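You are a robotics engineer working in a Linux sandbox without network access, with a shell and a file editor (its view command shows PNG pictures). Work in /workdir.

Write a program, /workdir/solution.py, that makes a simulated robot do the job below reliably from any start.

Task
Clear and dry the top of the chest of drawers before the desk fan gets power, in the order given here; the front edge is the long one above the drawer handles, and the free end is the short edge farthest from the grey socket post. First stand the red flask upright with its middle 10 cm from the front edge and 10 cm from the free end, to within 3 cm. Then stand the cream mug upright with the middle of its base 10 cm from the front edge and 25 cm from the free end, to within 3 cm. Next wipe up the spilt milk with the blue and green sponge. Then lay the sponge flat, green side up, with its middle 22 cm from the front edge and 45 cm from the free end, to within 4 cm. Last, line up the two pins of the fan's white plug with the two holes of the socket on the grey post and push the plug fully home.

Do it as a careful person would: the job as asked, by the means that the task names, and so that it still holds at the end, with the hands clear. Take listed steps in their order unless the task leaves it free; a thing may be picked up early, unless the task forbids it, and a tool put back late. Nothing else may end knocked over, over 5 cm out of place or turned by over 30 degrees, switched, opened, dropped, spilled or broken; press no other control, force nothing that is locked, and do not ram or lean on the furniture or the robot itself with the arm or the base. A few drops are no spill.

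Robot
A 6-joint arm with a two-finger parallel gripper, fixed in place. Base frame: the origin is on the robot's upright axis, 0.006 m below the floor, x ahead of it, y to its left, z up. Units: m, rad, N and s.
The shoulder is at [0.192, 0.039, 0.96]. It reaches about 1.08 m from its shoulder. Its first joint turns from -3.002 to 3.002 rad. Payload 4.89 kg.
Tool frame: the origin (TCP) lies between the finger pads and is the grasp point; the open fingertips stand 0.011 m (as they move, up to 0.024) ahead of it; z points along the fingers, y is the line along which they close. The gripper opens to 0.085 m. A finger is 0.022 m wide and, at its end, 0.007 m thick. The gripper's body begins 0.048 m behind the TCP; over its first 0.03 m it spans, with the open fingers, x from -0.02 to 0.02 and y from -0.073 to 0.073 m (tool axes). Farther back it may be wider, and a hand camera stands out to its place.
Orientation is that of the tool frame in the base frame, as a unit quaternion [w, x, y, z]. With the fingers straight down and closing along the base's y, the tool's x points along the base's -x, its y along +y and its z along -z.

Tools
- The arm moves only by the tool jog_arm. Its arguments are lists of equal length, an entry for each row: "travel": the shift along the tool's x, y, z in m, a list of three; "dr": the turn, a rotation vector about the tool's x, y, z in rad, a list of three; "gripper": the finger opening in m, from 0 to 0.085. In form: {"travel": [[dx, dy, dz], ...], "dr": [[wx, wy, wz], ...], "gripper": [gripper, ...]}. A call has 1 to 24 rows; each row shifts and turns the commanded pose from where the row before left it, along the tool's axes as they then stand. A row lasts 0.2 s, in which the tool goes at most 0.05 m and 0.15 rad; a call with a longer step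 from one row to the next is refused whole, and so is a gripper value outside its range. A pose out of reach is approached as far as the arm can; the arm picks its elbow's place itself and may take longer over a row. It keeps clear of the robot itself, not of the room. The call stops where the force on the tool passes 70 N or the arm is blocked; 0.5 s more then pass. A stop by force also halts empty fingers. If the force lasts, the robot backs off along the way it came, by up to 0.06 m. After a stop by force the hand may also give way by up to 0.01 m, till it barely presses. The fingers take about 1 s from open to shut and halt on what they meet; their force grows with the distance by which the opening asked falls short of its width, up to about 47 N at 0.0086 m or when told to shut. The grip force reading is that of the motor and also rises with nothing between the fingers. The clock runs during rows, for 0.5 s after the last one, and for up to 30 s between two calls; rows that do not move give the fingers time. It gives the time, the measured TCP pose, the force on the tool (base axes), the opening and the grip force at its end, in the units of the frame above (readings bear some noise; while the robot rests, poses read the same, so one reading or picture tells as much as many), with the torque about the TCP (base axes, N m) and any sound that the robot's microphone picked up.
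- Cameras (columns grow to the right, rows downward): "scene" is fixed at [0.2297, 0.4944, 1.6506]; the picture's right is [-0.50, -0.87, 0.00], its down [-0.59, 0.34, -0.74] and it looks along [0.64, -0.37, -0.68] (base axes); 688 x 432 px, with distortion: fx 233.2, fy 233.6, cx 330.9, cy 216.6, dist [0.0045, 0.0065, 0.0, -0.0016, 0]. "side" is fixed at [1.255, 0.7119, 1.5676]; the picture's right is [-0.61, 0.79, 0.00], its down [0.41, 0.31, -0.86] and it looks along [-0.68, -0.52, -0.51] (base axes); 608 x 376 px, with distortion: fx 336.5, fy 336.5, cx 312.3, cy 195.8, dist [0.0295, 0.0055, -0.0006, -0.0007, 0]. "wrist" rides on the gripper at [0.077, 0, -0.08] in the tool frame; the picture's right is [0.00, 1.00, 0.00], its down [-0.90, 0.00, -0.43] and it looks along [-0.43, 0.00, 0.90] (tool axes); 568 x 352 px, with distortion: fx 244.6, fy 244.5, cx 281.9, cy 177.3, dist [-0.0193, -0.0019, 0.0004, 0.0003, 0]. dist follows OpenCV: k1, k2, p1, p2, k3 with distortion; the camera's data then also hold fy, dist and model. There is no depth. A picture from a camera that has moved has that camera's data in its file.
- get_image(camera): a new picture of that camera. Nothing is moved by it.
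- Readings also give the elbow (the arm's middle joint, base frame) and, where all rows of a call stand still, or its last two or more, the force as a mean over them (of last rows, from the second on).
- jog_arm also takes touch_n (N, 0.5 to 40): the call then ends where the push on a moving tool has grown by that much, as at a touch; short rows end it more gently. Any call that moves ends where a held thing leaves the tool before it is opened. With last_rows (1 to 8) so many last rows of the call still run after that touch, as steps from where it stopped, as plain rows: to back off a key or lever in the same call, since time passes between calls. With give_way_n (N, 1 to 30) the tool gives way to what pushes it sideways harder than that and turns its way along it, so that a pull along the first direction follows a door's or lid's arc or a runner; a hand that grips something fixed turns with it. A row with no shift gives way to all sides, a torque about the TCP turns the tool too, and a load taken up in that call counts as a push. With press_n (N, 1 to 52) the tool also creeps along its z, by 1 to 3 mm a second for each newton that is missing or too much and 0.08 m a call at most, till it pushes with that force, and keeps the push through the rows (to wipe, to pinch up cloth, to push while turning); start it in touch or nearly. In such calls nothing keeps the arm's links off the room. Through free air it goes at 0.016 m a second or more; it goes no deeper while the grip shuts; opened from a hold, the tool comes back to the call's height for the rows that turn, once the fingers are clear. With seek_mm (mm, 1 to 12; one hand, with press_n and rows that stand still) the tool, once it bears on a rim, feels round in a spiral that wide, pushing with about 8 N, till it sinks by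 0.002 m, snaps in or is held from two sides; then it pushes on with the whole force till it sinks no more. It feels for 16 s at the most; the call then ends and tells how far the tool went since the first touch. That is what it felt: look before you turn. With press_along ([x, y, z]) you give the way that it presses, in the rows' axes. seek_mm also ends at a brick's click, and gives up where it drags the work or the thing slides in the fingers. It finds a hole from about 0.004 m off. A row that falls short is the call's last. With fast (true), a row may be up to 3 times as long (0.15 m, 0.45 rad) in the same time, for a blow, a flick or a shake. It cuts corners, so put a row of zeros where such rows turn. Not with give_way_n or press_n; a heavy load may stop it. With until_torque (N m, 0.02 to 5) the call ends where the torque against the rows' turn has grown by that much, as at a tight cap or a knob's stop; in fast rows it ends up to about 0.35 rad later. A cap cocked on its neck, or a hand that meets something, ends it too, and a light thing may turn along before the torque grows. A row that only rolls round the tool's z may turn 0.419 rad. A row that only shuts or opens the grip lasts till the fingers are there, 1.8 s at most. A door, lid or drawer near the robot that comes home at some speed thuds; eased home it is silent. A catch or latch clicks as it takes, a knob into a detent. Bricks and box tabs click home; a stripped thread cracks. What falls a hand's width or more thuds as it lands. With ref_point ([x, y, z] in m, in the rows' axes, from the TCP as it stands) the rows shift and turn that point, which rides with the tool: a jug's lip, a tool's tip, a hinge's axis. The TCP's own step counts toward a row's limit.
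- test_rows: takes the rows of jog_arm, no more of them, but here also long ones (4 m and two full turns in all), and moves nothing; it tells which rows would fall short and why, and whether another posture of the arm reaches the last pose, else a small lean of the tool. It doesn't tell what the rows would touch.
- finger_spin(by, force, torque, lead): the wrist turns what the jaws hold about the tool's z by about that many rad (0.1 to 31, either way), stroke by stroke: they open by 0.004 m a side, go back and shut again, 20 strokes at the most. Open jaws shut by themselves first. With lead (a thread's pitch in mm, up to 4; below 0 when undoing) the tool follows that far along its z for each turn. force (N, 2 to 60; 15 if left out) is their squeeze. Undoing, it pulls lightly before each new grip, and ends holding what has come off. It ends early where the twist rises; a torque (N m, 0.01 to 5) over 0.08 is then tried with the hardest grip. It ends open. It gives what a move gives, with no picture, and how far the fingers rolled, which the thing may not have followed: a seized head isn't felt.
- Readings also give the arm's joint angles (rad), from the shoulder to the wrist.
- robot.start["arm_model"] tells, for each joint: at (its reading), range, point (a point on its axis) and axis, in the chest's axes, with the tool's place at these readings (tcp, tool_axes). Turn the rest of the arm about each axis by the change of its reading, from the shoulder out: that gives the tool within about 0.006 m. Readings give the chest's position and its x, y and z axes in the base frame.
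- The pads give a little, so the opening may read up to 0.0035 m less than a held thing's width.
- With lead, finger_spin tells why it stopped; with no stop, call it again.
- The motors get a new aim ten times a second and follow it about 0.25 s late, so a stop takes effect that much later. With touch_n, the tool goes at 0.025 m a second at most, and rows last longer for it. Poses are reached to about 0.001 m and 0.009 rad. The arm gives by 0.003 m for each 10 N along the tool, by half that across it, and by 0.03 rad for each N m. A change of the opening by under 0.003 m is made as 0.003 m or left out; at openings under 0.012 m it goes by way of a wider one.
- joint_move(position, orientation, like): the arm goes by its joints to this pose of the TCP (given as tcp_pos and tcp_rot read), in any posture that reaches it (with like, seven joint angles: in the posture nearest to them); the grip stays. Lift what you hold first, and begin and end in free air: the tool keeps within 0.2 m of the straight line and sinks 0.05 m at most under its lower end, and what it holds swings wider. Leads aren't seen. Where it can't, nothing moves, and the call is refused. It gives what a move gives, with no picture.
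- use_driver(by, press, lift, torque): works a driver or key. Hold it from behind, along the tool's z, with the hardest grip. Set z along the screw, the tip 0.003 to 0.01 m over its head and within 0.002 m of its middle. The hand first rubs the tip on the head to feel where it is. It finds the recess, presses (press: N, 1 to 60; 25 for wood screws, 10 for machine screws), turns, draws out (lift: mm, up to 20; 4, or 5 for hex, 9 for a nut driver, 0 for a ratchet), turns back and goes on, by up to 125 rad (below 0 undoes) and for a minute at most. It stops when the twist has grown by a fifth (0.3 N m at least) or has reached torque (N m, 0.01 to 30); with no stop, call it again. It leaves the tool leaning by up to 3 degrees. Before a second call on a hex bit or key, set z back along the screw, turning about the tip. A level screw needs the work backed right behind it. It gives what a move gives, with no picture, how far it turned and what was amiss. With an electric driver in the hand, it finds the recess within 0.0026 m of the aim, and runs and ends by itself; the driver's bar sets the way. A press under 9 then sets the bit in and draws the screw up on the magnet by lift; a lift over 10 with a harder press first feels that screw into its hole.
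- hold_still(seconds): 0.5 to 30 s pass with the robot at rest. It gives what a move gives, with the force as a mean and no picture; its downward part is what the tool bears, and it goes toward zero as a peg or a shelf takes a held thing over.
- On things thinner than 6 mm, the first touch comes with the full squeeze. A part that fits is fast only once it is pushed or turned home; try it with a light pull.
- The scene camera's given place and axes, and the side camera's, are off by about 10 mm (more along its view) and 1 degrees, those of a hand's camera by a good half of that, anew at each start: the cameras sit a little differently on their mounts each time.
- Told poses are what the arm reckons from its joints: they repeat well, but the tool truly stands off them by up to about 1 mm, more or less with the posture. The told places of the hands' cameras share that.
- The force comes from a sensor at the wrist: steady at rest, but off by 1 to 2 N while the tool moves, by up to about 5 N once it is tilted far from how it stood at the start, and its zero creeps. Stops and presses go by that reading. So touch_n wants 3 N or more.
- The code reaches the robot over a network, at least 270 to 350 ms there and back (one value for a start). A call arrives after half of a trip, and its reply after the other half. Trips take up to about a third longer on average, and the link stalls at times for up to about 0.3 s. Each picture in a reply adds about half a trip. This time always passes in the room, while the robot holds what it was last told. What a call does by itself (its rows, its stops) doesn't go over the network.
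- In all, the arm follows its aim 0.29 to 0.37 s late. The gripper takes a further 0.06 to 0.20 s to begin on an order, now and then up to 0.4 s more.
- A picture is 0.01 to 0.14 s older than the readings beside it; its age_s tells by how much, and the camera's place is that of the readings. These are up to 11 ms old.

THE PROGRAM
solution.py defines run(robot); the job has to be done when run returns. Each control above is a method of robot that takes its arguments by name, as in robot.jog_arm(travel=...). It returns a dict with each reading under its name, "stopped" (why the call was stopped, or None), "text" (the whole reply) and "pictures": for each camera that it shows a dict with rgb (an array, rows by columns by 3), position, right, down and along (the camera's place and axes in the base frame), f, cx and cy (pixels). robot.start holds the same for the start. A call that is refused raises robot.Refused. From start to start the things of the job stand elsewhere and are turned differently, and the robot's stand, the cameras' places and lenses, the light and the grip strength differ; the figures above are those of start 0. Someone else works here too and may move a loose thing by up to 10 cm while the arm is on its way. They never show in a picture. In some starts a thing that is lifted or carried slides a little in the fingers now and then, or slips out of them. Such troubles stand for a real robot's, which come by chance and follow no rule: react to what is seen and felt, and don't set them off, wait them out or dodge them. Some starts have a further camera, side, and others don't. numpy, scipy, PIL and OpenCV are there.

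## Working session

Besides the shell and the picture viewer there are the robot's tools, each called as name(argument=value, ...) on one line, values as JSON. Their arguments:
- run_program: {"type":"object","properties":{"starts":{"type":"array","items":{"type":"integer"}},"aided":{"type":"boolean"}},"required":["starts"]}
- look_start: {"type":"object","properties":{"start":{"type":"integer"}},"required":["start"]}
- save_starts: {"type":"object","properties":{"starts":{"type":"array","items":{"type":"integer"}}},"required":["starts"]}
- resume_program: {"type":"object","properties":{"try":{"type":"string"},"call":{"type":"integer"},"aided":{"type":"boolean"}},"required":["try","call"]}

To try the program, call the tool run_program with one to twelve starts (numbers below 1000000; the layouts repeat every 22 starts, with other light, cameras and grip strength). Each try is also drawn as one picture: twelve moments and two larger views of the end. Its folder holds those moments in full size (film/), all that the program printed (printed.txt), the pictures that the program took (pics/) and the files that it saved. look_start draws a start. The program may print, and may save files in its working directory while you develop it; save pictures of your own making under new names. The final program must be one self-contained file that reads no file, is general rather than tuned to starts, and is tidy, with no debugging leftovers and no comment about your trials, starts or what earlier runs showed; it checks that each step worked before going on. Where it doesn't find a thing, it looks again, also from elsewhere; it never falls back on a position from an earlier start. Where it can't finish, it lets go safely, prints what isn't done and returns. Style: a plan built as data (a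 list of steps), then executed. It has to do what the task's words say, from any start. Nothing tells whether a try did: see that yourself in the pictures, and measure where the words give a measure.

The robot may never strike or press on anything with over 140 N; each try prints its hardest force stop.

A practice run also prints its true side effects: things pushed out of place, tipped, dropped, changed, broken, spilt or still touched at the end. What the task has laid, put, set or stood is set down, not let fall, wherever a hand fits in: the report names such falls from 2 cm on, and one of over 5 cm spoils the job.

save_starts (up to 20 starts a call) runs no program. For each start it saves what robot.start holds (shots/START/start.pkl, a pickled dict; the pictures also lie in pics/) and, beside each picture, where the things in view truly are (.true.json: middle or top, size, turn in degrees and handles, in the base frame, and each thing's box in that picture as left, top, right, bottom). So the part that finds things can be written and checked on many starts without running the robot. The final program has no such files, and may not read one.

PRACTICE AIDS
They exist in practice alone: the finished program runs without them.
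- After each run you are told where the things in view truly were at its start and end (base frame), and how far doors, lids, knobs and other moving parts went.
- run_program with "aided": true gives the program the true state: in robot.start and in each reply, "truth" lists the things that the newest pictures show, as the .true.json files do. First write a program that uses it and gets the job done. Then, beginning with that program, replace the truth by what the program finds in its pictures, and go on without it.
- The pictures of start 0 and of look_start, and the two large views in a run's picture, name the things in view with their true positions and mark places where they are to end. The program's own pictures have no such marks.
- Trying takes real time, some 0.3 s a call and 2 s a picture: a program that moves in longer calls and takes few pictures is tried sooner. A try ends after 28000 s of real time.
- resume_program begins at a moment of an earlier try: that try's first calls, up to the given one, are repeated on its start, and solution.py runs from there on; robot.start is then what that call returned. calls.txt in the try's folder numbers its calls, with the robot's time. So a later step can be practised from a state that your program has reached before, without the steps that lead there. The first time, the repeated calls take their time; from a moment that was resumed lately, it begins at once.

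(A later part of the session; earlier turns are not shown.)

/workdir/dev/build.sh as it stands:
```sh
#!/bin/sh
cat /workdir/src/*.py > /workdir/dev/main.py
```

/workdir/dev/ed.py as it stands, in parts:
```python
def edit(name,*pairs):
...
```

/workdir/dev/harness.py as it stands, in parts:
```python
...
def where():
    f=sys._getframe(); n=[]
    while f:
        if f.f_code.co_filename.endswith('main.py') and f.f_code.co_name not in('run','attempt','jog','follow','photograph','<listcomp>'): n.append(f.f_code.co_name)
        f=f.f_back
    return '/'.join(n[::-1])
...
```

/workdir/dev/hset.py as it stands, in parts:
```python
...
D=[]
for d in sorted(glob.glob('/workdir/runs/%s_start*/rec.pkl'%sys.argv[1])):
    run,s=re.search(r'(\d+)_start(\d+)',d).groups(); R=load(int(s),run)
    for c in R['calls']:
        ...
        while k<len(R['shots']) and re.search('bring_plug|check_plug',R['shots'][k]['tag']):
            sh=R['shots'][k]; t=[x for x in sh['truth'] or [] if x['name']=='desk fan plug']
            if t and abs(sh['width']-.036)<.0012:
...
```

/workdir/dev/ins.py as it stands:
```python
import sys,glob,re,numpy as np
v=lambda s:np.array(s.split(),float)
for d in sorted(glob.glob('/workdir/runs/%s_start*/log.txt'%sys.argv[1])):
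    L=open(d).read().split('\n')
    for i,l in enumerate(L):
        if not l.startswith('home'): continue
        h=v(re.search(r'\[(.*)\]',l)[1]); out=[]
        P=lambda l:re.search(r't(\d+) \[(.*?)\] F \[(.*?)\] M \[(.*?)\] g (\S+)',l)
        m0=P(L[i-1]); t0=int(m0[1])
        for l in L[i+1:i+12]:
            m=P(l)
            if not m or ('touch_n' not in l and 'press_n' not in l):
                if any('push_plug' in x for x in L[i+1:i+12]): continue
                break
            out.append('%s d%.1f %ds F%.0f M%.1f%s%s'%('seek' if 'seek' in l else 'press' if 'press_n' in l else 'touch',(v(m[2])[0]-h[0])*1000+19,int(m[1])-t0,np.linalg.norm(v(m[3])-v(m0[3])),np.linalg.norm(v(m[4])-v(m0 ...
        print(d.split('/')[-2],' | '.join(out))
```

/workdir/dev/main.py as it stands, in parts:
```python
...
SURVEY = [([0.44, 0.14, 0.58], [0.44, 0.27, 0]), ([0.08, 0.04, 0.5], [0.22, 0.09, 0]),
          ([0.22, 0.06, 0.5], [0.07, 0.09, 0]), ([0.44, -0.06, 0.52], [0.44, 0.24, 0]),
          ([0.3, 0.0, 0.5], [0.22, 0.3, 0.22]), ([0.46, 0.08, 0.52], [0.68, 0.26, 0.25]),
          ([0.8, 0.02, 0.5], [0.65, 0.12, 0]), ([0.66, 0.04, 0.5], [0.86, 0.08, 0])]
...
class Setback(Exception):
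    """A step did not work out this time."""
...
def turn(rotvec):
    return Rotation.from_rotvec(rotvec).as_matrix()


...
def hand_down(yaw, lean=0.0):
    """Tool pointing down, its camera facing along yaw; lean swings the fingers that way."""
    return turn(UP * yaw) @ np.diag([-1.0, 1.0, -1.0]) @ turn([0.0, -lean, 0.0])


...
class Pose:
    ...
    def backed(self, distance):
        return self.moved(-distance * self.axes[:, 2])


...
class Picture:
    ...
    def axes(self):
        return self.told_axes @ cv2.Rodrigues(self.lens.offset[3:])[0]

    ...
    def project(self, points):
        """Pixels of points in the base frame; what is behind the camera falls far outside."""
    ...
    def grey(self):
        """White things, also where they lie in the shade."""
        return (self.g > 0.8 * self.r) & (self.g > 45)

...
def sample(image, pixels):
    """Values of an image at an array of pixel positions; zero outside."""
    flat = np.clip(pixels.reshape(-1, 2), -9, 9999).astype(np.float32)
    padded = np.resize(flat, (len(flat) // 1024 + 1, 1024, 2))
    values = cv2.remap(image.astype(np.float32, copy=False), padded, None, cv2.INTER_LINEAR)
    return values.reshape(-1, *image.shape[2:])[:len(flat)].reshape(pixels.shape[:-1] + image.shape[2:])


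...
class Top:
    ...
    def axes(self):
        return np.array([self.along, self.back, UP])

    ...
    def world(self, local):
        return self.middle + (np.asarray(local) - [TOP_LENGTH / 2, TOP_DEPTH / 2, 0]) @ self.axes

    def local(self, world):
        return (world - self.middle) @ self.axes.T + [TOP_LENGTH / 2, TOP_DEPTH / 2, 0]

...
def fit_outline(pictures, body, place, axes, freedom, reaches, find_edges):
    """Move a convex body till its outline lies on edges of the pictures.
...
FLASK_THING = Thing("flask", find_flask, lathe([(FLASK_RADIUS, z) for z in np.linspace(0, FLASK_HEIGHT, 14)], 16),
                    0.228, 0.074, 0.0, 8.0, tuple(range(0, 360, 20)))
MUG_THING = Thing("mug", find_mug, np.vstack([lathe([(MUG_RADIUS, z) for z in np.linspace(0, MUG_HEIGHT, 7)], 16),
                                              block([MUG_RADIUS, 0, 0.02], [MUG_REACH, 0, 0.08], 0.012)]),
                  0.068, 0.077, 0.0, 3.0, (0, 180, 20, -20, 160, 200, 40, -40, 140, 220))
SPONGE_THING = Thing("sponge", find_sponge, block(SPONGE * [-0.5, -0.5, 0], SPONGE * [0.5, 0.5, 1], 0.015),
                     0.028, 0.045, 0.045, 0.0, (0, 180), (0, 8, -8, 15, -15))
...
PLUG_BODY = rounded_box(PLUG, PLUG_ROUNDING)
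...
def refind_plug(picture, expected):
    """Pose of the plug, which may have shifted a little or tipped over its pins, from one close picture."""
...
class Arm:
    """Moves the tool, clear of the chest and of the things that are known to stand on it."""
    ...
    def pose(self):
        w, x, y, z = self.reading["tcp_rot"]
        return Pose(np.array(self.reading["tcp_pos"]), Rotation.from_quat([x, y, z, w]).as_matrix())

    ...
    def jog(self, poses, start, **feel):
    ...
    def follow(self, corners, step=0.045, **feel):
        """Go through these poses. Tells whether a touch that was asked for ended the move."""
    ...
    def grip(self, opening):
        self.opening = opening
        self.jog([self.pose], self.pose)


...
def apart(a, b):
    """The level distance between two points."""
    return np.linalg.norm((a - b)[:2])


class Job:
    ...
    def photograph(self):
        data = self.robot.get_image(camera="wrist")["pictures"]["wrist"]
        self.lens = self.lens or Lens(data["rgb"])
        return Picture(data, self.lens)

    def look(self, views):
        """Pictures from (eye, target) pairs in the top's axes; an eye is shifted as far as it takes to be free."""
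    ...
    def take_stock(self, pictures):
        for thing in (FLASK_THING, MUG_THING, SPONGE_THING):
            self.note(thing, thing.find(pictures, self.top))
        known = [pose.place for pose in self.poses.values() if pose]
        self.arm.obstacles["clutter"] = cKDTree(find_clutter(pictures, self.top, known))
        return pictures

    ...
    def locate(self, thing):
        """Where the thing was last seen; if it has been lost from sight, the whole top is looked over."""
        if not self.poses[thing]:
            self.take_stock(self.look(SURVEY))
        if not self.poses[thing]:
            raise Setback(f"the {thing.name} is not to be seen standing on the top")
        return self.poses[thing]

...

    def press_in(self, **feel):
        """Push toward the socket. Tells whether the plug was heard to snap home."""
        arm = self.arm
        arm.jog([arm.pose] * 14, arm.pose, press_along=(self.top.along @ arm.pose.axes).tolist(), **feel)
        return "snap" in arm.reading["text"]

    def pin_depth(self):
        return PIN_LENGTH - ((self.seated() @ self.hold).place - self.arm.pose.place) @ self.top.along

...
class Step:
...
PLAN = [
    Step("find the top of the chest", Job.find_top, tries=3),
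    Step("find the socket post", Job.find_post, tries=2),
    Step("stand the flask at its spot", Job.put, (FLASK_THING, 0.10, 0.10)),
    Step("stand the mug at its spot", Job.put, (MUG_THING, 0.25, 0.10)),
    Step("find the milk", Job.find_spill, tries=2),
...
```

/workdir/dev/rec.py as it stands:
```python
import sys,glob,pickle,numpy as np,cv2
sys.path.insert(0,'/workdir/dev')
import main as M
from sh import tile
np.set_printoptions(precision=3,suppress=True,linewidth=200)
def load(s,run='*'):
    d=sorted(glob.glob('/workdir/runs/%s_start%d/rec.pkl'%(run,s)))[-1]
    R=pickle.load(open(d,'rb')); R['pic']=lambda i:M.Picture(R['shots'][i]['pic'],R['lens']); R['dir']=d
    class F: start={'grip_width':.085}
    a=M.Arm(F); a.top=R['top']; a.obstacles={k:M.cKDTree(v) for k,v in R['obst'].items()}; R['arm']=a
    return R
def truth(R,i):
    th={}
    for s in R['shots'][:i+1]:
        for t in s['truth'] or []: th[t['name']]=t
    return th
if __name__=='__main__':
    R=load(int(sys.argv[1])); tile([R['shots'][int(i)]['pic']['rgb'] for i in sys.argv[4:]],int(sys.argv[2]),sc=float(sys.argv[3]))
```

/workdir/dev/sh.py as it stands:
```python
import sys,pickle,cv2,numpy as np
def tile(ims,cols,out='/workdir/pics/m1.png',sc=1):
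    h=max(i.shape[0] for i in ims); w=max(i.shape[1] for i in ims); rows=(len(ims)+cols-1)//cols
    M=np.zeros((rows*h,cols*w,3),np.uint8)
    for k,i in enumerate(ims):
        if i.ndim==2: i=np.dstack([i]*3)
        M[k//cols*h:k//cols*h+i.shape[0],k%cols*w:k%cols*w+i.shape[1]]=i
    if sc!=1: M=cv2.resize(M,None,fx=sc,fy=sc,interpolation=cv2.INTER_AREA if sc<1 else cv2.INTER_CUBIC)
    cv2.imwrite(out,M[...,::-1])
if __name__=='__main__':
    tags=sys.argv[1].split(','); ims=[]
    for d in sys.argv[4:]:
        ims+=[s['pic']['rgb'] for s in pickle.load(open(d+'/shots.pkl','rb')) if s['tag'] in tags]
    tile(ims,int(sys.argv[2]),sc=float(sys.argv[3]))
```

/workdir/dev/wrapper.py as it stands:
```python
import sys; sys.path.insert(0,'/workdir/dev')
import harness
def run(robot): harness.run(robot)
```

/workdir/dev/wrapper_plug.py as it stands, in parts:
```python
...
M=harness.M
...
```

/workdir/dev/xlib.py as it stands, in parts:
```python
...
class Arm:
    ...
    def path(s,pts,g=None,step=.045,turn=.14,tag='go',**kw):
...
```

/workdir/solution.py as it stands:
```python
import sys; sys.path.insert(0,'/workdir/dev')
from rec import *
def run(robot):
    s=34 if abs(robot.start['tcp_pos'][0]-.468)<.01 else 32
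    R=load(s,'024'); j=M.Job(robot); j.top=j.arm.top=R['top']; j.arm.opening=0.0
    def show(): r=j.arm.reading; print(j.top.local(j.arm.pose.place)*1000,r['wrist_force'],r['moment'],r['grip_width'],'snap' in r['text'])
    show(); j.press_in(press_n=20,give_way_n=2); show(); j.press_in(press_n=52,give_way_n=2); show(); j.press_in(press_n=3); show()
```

```bash
cd /workdir && cp dev/wrapper.py solution.py; grep -E "^hold|^square|find_plug|!!|take_plug t.*touch" runs/024_start32/log.txt | sed 's/plug_in\/insert_plug//; s/  */ /g; s/the force on the tool changed by as much as was asked.*/TOUCH/' | cut -c1-200 | head -30; cd dev; python3 -c "
from rec import *
R=load(32,'024'); print([(i,s['tag'].split('/')[-1]) for i,s in enumerate(R['shots']) if s['tag'].endswith('take_plug')])
tile([R['shots'][i]['pic']['rgb'] for i in (52,53,59,72,79,80)],3,sc=1.0)"
```

```text
 > find_plug at [0.8591 0.0866 0.0303] xyaw -162 nose -0.6 roll 0.7 zup 1.00
hold 7.64 21 0.2 | 90 -60 -16 -20 0 0.005 0 0 q6 2.4 park [0.89 1.01]
160 /take_plug t383 [0.8545 0.0739 0.0398] F [ 0.3 2.5 -0.8] M [-0.22 -0.04 -0.37] g 0.0547 0 q6 2.44 {'touch_n': 6} 
 > refind_plug at [0.8587 0.0864 0.029 ] xyaw -163 nose 1.8 roll 0.9 zup 1.00
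!! Setback in trying to plug in the fan: the plug has tipped over between the fingers
 > find_plug at [0.859 0.0865 0.0303] xyaw -162 nose 0.0 roll 0.1 zup 1.00
hold 7.93 21 0.2 | -90 60 16 -20 0.008 0.007 0 0 q6 -0.7 park [0.94 1.12]
178 /take_plug t425 [0.8552 0.0609 0.0431] F [ 0.5 3.4 -1.2] M [-0.28 -0.07 -0.47] g 0.0547 0 q6 -0.74 {'touch_n': 6} ["stopped in row 2: TOUCH
!! Setback in trying to plug in the fan: the fingers met something on their way to the plug
 > find_plug at [0.8591 0.0865 0.0305] xyaw -162 nose 0.1 roll 1.1 zup 1.00
hold 8.74 21 0.2 | 90 -60 -16 -20 0 0.004 0 0 q6 2.4 park [0.94 1.09]
197 /take_plug t474 [0.8549 0.0746 0.0395] F [ 0.7 2.6 -1.2] M [-0.25 -0.05 -0.39] g 0.0547 0 q6 2.43 {'touch_n': 6} 
 > refind_plug at [0.8587 0.0865 0.0291] xyaw -162 nose -2.2 roll 1.4 zup 1.00
!! Setback in trying to plug in the fan: the plug has tipped over between the fingers
 > find_plug at [0.8589 0.0864 0.0307] xyaw -162 nose 0.0 roll 0.2 zup 1.00
hold 8.91 21 0.2 | -90 60 16 -20 0.008 0.007 0 0 q6 -0.7 park [0.94 1.09]
215 /take_plug t517 [0.8552 0.0641 0.0414] F [ 1.7 5.2 -1.5] M [-0.3 -0.03 -0.49] g 0.0547 0 q6 -0.73 {'touch_n': 6} ["stopped in row 2: TOUCH
!! Setback in trying to plug in the fan: the fingers met something on their way to the plug
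 > find_plug at [0.8591 0.0864 0.0304] xyaw -162 nose -0.3 roll -0.2 zup 1.00
hold 8.87 21 0.2 | -90 -20 24 10 0 0.004 0 30 q6 -1.4 park [0.94 1.07]
232 /take_plug t556 [0.8518 0.0878 0.0446] F [-0.1 0.2 -0.9] M [-0.09 0.07 -0.03] g 0.0527 0 q6 -1.44 {'touch_n': 6} 
 > refind_plug at [0.8588 0.0871 0.0297] xyaw -162 nose -0.3 roll 0.6 zup 1.00
square 29.0 0.0384 [ 0.0066 -0.0029 0.0148] [-0.46 0.25 -0.85] 0.98
 > find_plug at [0.7881 0.0719 0.0273] xyaw 173 nose -26.7 roll 0.6 zup 0.89
hold 0.02 8 0.325 | -90 20 0 0 0 0.034 0 0 q6 -1.0 [0.94 1.15]
260 /take_plug t608 [0.7862 0.0594 0.0403] F [0.4 1.8 0.1] M [-0.18 0.06 -0.23] g 0.0459 0 q6 -0.95 {'touch_n': 6} 
 > refind_plug None
square 0.0 0.036 [0.0005 0.0054 0.0173] [ 0. -0.34 -0.94] 0.48
!! All done.
[(52, 'take_plug'), (53, 'take_plug'), (59, 'take_plug'), (65, 'take_plug'), (66, 'take_plug'), (72, 'take_plug'), (78, 'take_plug'), (79, 'take_plug'), (88, 'take_plug'), (89, 'take_plug')]
```

View /workdir/pics/m1.png

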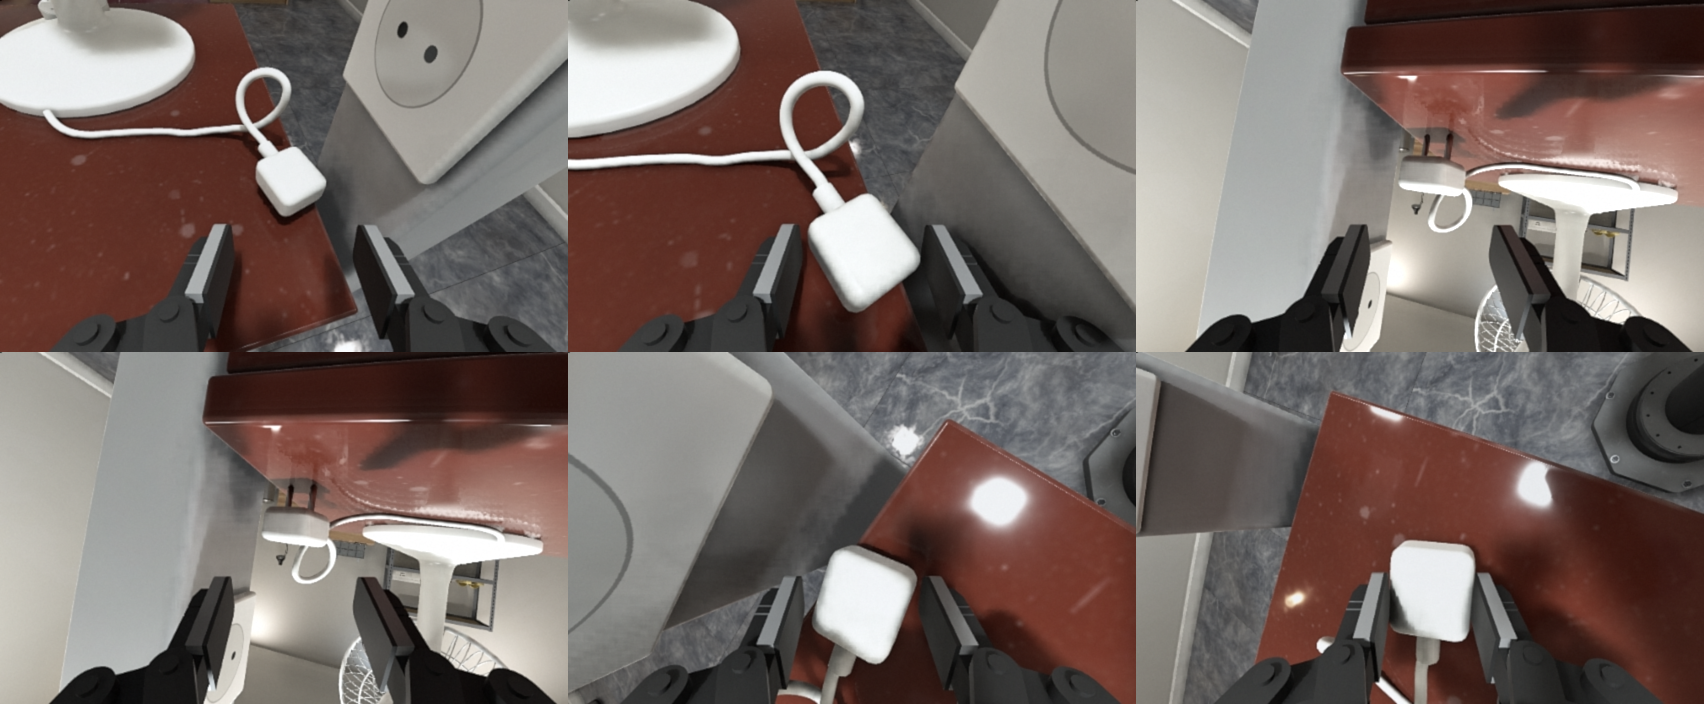

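```bash
cd /workdir/dev && cat > t_re2.py <<'E'
from rec import *
from main import *
import glob,re
for d in sorted(glob.glob('/workdir/runs/%s_start*/rec.pkl'%sys.argv[1])):
    run,s=re.search(r'(\d+)_start(\d+)',d).groups(); R=load(int(s),run)
    for c in R['calls']:
        if c[0]!='refind_plug': continue
        i=c[1]; E=c[3][0]; p=R['pic'](i); t=truth(R,i)['desk fan plug']; out=[]
        e=lambda ax:t.get('tilt',0)-np.degrees(np.arccos(ax[2,2]))
        for pitch, reach in [(0, 6)] + [(pitch, 16) for pitch in (0, 0.3, -0.3, 0.6, -0.6)]:
            pl,ax,f=fit_outline([p], PLUG_BODY, E.place, E.axes @ turn([pitch, 0, 0]),np.diag(np.repeat([0.001, 0.03], 3)), (reach, reach, 6, 4, 3, 2, 2), pale_edges)
            out.append('%.2f(%+.0f)'%(f,e(ax)))
        pl,ax,f=fit_outline([p], PLUG_BODY, E.place, E.axes,np.eye(6,3)*.001, (6, 4, 3, 2, 2), pale_edges)
        print(s,i,'still %.2f(%+.0f) %.1fmm|'%(f,e(E.axes),1000*np.linalg.norm(pl-E.place)),*out)
E
python3 t_re2.py '02[2-4]'
```

```text
14 53 still 0.33(-1) 2.2mm| 0.42(-6) 0.42(-11) 0.30(-12) 0.44(-11) 0.37(-33) 0.43(-34)
14 63 still 0.93(+1) 4.7mm| 0.93(-1) 0.93(-1) 0.93(+0) 0.90(-2) 0.88(+2) 0.45(-7)
14 79 still 0.79(-0) 2.7mm| 0.80(-0) 0.77(+0) 0.73(+2) 0.81(-2) 0.42(-14) 0.40(-30)
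0 53 still 0.88(-1) 1.5mm| 0.90(-1) 0.90(-1) 0.88(-1) 0.90(-0) 0.60(-31) 0.45(-14)
0 60 still 0.75(-2) 0.6mm| 0.76(-0) 0.76(-0) 0.40(-15) 0.76(-0) 0.58(-29) 0.45(-20)
2 53 still 0.66(-0) 0.3mm| 0.66(-2) 0.66(-1) 0.58(-10) 0.65(-7) 0.51(-31) 0.63(-11)
3 53 still 0.92(-0) 1.7mm| 0.92(-2) 0.91(-2) 0.90(-13) 0.76(+13) 0.78(-20) 0.68(+31)
3 60 still 0.90(-1) 1.5mm| 0.91(+1) 0.91(+2) 0.88(-12) 0.88(+17) 0.71(-30) 0.77(+29)
4 53 still 0.91(-1) 2.9mm| 0.93(+0) 0.93(+0) 0.75(-22) 0.93(+0) 0.75(-22) 0.93(+0)
5 66 still 0.87(-2) 1.8mm| 0.85(-2) 0.85(-2) 0.85(-2) 0.84(+2) 0.84(-2) 0.63(+21)
6 53 still 0.79(+1) 2.0mm| 0.78(+1) 0.78(+0) 0.76(+0) 0.79(+1) 0.52(-22) 0.41(-29)
6 66 still 0.78(+1) 2.6mm| 0.79(-1) 0.77(-1) 0.53(-18) 0.79(-0) 0.58(-37) 0.71(+5)
6 73 still 0.86(+1) 1.7mm| 0.85(-0) 0.86(-0) 0.85(-0) 0.84(+1) 0.43(-52) 0.48(+24)
30 53 still 0.43(+8) 5.0mm| 0.83(-0) 0.83(-0) 0.83(-0) 0.49(-11) 0.84(-0) 0.43(-24)
30 74 still 0.90(+0) 0.5mm| 0.91(-1) 0.91(-1) 0.91(-1) 0.91(-1) 0.58(-28) 0.33(+23)
31 53 still 0.84(+1) 1.1mm| 0.84(+0) 0.84(+0) 0.77(-14) 0.72(+14) 0.70(-21) 0.65(+29)
31 64 still 0.81(+0) 1.2mm| 0.79(+2) 0.80(+3) 0.81(-12) 0.85(+17) 0.68(-29) 0.76(+29)
31 76 still 0.83(-0) 0.6mm| 0.97(+1) 0.97(+1) 0.66(-24) 0.97(+1) 0.67(-24) 0.97(+1)
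32 53 still 0.92(-1) 1.2mm| 0.92(-2) 0.92(-2) 0.89(-3) 0.90(-3) 0.71(-22) 0.65(-28)
32 66 still 0.88(-1) 1.3mm| 0.92(-3) 0.92(-3) 0.88(-4) 0.89(-4) 0.71(-23) 0.66(-27)
32 79 still 0.97(-0) 0.9mm| 0.98(-1) 0.98(-1) 0.93(-4) 0.75(-16) 0.94(-6) 0.72(-24)
32 89 still 0.40(+0) 0.7mm| 0.47(+5) 0.37(+8) 0.38(+9) 0.48(+4) 0.34(+19) 0.41(-22)
33 71 still 0.84(-0) 2.1mm| 0.86(+0) 0.85(-0) 0.86(+0) 0.83(-1) 0.60(-27) 0.51(-27)
34 53 still 0.18(+32) 2.0mm| 0.26(+29) 0.82(+29) 0.38(+16) 0.72(+22) 0.77(+1) 0.65(+19)
34 70 still 0.95(-0) 1.8mm| 0.95(-0) 0.95(-0) 0.94(-0) 0.95(-0) 0.58(-29) 0.38(+22)
35 55 still 0.90(-0) 1.7mm| 0.90(+0) 0.90(+0) 0.91(-1) 0.89(+0) 0.64(-39) 0.89(+1)
35 72 still 0.89(+1) 1.3mm| 0.90(+0) 0.91(+0) 0.90(+0) 0.91(+0) 0.61(-27) 0.38(+30)
37 53 still 0.90(-2) 2.2mm| 0.93(-1) 0.93(-1) 0.93(-1) 0.94(-1) 0.93(-1) 0.65(-33)
38 62 still 0.95(-1) 1.9mm| 0.95(-2) 0.95(-2) 0.81(-14) 0.85(+11) 0.74(-25) 0.72(+27)
39 62 still 0.92(-1) 2.4mm| 0.90(+0) 0.90(+0) 0.90(+0) 0.89(-2) 0.58(-29) 0.53(-30)
40 53 still 0.89(+0) 0.9mm| 0.91(-1) 0.91(-0) 0.91(-0) 0.91(-1) 0.43(-30) 0.48(-29)
42 53 still 0.82(-0) 1.8mm| 0.82(+0) 0.81(+0) 0.82(+0) 0.69(-7) 0.66(-30) 0.53(-32)
43 53 still 0.92(+0) 2.1mm| 0.93(-0) 0.93(-0) 0.92(-0) 0.94(-0) 0.63(-30) 0.41(-27)
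```

```bash
cd /workdir/dev && cat ed.py && python3 - <<'E'
from ed import edit
edit('40',("""    for pitch, reach in [(0, 6)] + [(pitch, 16) for pitch in (0, 0.3, -0.3, 0.6, -0.6)]:""","""    for pitch, reach, lead in [(0, 6, 0.1)] + [(pitch, 16, 0.03) for pitch in (0, 0.3, -0.3, 0.6, -0.6)]:"""),
("best = fitting + 0.03, Pose","best = fitting + lead, Pose"))
edit('60',
("""            axes = hand_down(np.radians(yaw), np.radians(lean))
""","""            too_low =""","""            axes = hand_down(np.radians(yaw), np.radians(lean))
            askew = turn(UP * np.radians(skew)) @ axes @ turn([np.radians(cant), 0, 0])
            _, twist, tip = np.abs(askew[:, 1])
            cost = abs(shift) * 60 + abs(axes[1, 2] + 0.38) / 2 + 18 * twist ** 2 + 22 * tip ** 2 + abs(cant) / 200
            if cost > best[0] or np.hypot(twist, tip) > 0.58:
                continue
            grasp = plug @ Pose(np.array([0, shift, 0.002]), askew).backed(0.016 - 0.0001 * abs(cant))
            opening = PLUG_OPENING + 0.017 * twist + 0.009 * tip
"""),
("cost += sum(np.linalg.norm(turn_between","cost += 2 * sum(np.linalg.norm(turn_between"),
("""        LOG('last look', sample(picture.grey(), picture.project(plug.of(PLUG_BODY * 0.85))).mean())
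""",""),
("""        plug = refind_plug(self.photograph(), plug) or plug
        if abs(plug.axes[:, 0] @ arm.pose.axes[:, 1]) < 0.85:""","""        plug = refind_plug(self.photograph(), plug) or plug
        if abs(plug.axes[:, 0] @ arm.pose.axes[:, 1]) < 0.75:"""),
("""    def press_in(self""","""    def pin_depth""",'''    def press(self, **feel):
        """Push toward the socket. Tells whether the plug was heard to snap home."""
        arm = self.arm
        arm.jog([arm.pose] * 14, arm.pose, press_along=(self.top.along @ arm.pose.axes).tolist(), **feel)
        return "snap" in arm.reading["text"]

    def press_home(self):
        """Push firmly, giving way to the holes, and ease off again. Tells whether the plug has snapped home."""
        snapped = self.press(press_n=20, give_way_n=2) or self.press(press_n=52, give_way_n=2)
        self.press(press_n=3, give_way_n=2)
        return snapped

'''),
("""            snapped = self.press_in(press_n=45, seek_mm=search)
            if not snapped and self.pin_depth() > 0.005:
                snapped = self.press_in(press_n=52, give_way_n=2)
            if snapped or self.pin_depth() > 0.012:
""","""            snapped = self.pin_depth() < PINS_CAUGHT and self.press(press_n=45, seek_mm=search)
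            if not snapped and self.pin_depth() >= PINS_CAUGHT:
                with contextlib.suppress(Setback):
                    snapped = self.press_home()
            if snapped or self.pin_depth() > 0.012:
"""),
("if self.press_in(press_n=52, give_way_n=2) or gap","if self.press_home() or gap"),
)
edit('00',("PUDDLE, FILM","PINS_CAUGHT = 0.003     # pins that have gone this far past the socket's face are in its holes\nPUDDLE, FILM"))
edit('90',("tries=5","tries=8"))
E
sed -i 's/press_in/press/' ins.py; cat t_pg.py | head -30; python3 t_pg.py 2>&1 | cut -c1-150
```

```text
def edit(name,*pairs):
    import glob
    p=glob.glob('/workdir/src/%s*'%name)[0]; s=open(p).read()
    for q in pairs:
        if len(q)==2:
            assert s.count(q[0])==1,(s.count(q[0]),q[0]); s=s.replace(*q)
        else:
            a=s.index(q[0]); b=s.index(q[1],a); s=s[:a]+q[2]+s[b:]
    open(p,'w').write(s)
    import os; os.system('cd /workdir && sh dev/build.sh')
from why import *
for s in range(22):
    j,P,S=job(s); c=M.find_cord([M.Picture(x['pic'],j.lens) for x in S if x['tag']=='plug'],j.top,P); t=time.time(); f=j.arm.obstacles['clutter']; j.slack_turn=M.unwinding(P,c,f.data[f.query(P.place)[1]])
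    try: j.choose_plug_grasp(P,c); print(s,*j.debug,'t%.1f'%(time.time()-t))
    except M.Setback as e: print(s,e)
0 0.02 77 0.2 | -90 20 0 0 0 0.04 0 0 q6 -0.2  t1.3
1 2.67 277 0.9 | 90 0 0 0 -0.008 0.027 0 0 q6 0.4 park t4.4
2 0.67 -79 0.15 | 90 -10 0 0 -0.008 0.009 0 0 q6 0.6  t2.2
3 1.48 -104 0.15 | 90 -50 0 0 0.008 0.016 0 42 q6 0.1  t2.1
4 0.13 107 0.375 | -90 40 0 0 0 0.024 0 0 q6 0.4  t1.4
5 0.02 129 0.1 | -90 20 0 0 0 0.041 0 0 q6 1.2  t1.3
6 0.57 161 0.15 | -90 10 -8 0 0 0.039 0 0 q6 1.9  t2.3
7 1.34 -64 0.175 | 90 -10 0 0 -0.008 0.002 0 0 q6 0.9  t2.6
8 2.37 229 1.0 | -90 10 8 0 -0.008 0.041 7 0 q6 2.9  t2.0
9 1.68 -97 0.15 | 90 -40 0 0 0 0.015 0 153 q6 0.1  t2.3
10 8.8 25 0.2 | 90 -60 -16 -20 0 0.004 0 0 q6 2.5 park t5.2
11 0.02 72 0.05 | -90 20 0 0 0 0.043 0 0 q6 0.4  t1.2
12 2.58 229 1.0 | 90 -10 0 0 -0.008 0.044 0 0 q6 0.2 park t3.4
13 2.48 210 1.0 | -90 10 -8 10 -0.008 0.006 0 8 q6 2.9  t2.1
14 2.62 -38 0.375 | 90 10 0 0 0 0.007 0 0 q6 1.0 park t3.2
15 1.36 -7 0.175 | -90 10 8 0 0 0.002 0 0 q6 -1.6  t2.3
16 0.74 -98 0.15 | 90 -50 0 -10 0 0.024 0 0 q6 0.3  t1.4
17 0.02 40 0.05 | -90 20 0 0 0 0.044 0 0 q6 -0.3  t1.2
18 0.02 59 0.125 | -90 20 0 0 0 0.043 0 0 q6 0.2  t1.0
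19 5.94 205 0.975 | -90 0 -8 0 0 0.017 52 5 q6 1.9 park t5.2
20 0.02 -42 0.075 | -90 20 0 0 0 0.027 0 0 q6 -1.8  t1.3
21 0.02 73 0.125 | -90 20 0 0 0 0.044 0 0 q6 0.4  t0.9
```

```bash
cd /workdir/dev && cat wrapper_plug.py && cat ps.py && python3 - <<'E'
from ed import edit
edit('60',
("""        snapped = self.press(press_n=20, give_way_n=2) or self.press(press_n=52, give_way_n=2)
""","""        snapped = False
        with contextlib.suppress(Setback):
            snapped = self.press(press_n=20, give_way_n=2) or self.press(press_n=52, give_way_n=2)
"""),
("""                with contextlib.suppress(Setback):
                    snapped = self.press_home()
""","""                snapped = self.press_home()
"""),
("""    # ------------------------------------------------------------ wiping
""",'''    def review(self, *things):
        """Look over the whole top, and bring back what is no longer at its spot."""
        self.take_stock(self.look(SURVEY))
        for thing in things:
            if apart(self.locate(thing).place, self.spot_of(thing)) > STILL_IN_PLACE:
                self.put(thing)

    # ------------------------------------------------------------ wiping
'''),
('''    def put(self, thing, from_free_end, from_front_edge):
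        """Bring a thing to its spot and see that it stands there."""
        spot = self.top.world([from_free_end, from_front_edge, 0])
''','''    def spot_of(self, thing):
        return self.top.world([*SPOTS[thing.name], 0])

    def put(self, thing):
        """Bring a thing to its spot and see that it stands there."""
        spot = self.spot_of(thing)
'''),
("def wipe(self, *resting_spot):","def wipe(self):"),("self.put(SPONGE_THING, *resting_spot)","self.put(SPONGE_THING)"))
edit('00',("CLOSE_ENOUGH = 0.015    # a thing this near to its spot is in place\n","CLOSE_ENOUGH = 0.015    # a thing that is set down this near to its spot is in place\nSTILL_IN_PLACE = 0.026  # and it is not taken up again while it stays this near\n"),
("STANDOFF = 0.07 ",'''# Where the things belong: distances from the free end and from the front edge.
SPOTS = {"flask": (0.10, 0.10), "mug": (0.25, 0.10), "sponge": (0.45, 0.22)}

STANDOFF = 0.07 '''))
edit('90',("(FLASK_THING, 0.10, 0.10)","(FLASK_THING,)"),("(MUG_THING, 0.25, 0.10)","(MUG_THING,)"),("Job.wipe, (0.45, 0.22)","Job.wipe"),
("(SPONGE_THING, 0.45, 0.22)),\n",'(SPONGE_THING,)),\n    Step("see that all is still at its spot", Job.review, (FLASK_THING, MUG_THING, SPONGE_THING), tries=4),\n'))
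E
cat > wrapper_drop.py <<'E'
import sys; sys.path.insert(0,'/workdir/dev')
import harness, main as M, numpy as np
def run(robot):
    M.PLAN[:]=[s for s in M.PLAN if s.action in (M.Job.find_top,M.Job.find_post,M.Job.plug_in) or 'mug' in s.aim or 'flask' in s.aim]
    rng=np.random.default_rng(int(robot.start['pictures']['wrist']['rgb'].sum())); share=[rng.uniform(.3,1.05)]
    route=M.Arm.route; follow=M.Arm.follow; at=[]
    def r2(a,*k):
        p=route(a,*k)
        if p and share and 'bring_plug' in harness.where(): at.append(p[min(int(share.pop()*len(p)),len(p)-1)])
        return p
    def f2(a,c,*k,**kw):
        i=[n for n,p in enumerate(c) if at and p is at[0]]
        if not i: return follow(a,c,*k,**kw)
        at.pop(); follow(a,c[:i[0]+1],*k,**kw); a.grip(.042); a.jog([a.pose]*3,a.pose); a.grip(0.); raise M.Setback('DROP at %s w%.3f'%(a.top.local(a.pose.place),a.width))
    M.Arm.route=r2; M.Arm.follow=f2
    harness.run(robot)
E
grep -n "_THING = " main.py | cut -c1-100; cp wrapper_drop.py ../solution.py
```

```text
import sys; sys.path.insert(0,'/workdir/dev')
import harness
M=harness.M
M.PLAN[:]=[s for s in M.PLAN if 'milk' not in s.aim and 'sponge' not in s.aim]
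def run(robot): harness.run(robot)
"""plug summary"""
from rec import *
import re
for s in map(int,sys.argv[1:]):
    R=load(s); L=open(R['dir'].replace('rec.pkl','log.txt')).read().split('\n'); print('==',s)
    F=[np.array(re.search(r' F \[([^]]*)\]',l).group(1).split(),float) for l in L if 'bring_plug t' in l]
    for l in L:
        if re.match('hold|square|!!|   > find_plug',l): print(' ',re.sub(' +',' ',l)[:110])
        elif ('press_in t' in l or 'push_plug_home t' in l) and '{' in l: print('   ',re.sub(' +',' ',re.sub(r' M \[[^]]*\]|plug_in/\S*|stopped in row.*|q6.*}|; the commanded.*|the tool went since the first |the force on the tool changed by as much as was asked','',l))[:170])
    E=[]
    for c in R['calls']:
        if c[0]=='fit_held_plug' and c[2] and R['shots'][c[1]]['truth']:
            t=truth(R,c[1])['desk fan plug']; P=c[2]; E=[((P.of([0,0,-.0095])-t['centre'])@P.axes*1000).round(1),(np.degrees(np.arccos(P.axes[2,2]))-t['tilt']).round(1)]
    if F: print('  maxF %.1f'%np.linalg.norm(F,axis=1).max(),'err',*E)
584:FLASK_THING = Thing("flask", find_flask, lathe([(FLASK_RADIUS, z) for z in np.linspace(0, FLASK_
586:MUG_THING = Thing("mug", find_mug, np.vstack([lathe([(MUG_RADIUS, z) for z in np.linspace(0, MUG
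589:SPONGE_THING = Thing("sponge", find_sponge, block(SPONGE * [-0.5, -0.5, 0], SPONGE * [0.5, 0.5, 
775:PLUG_THING = Thing("plug", None, np.vstack([block(-PLUG / 2, PLUG / 2, 0.02), PIN_TIPS]), 0.0, P
```

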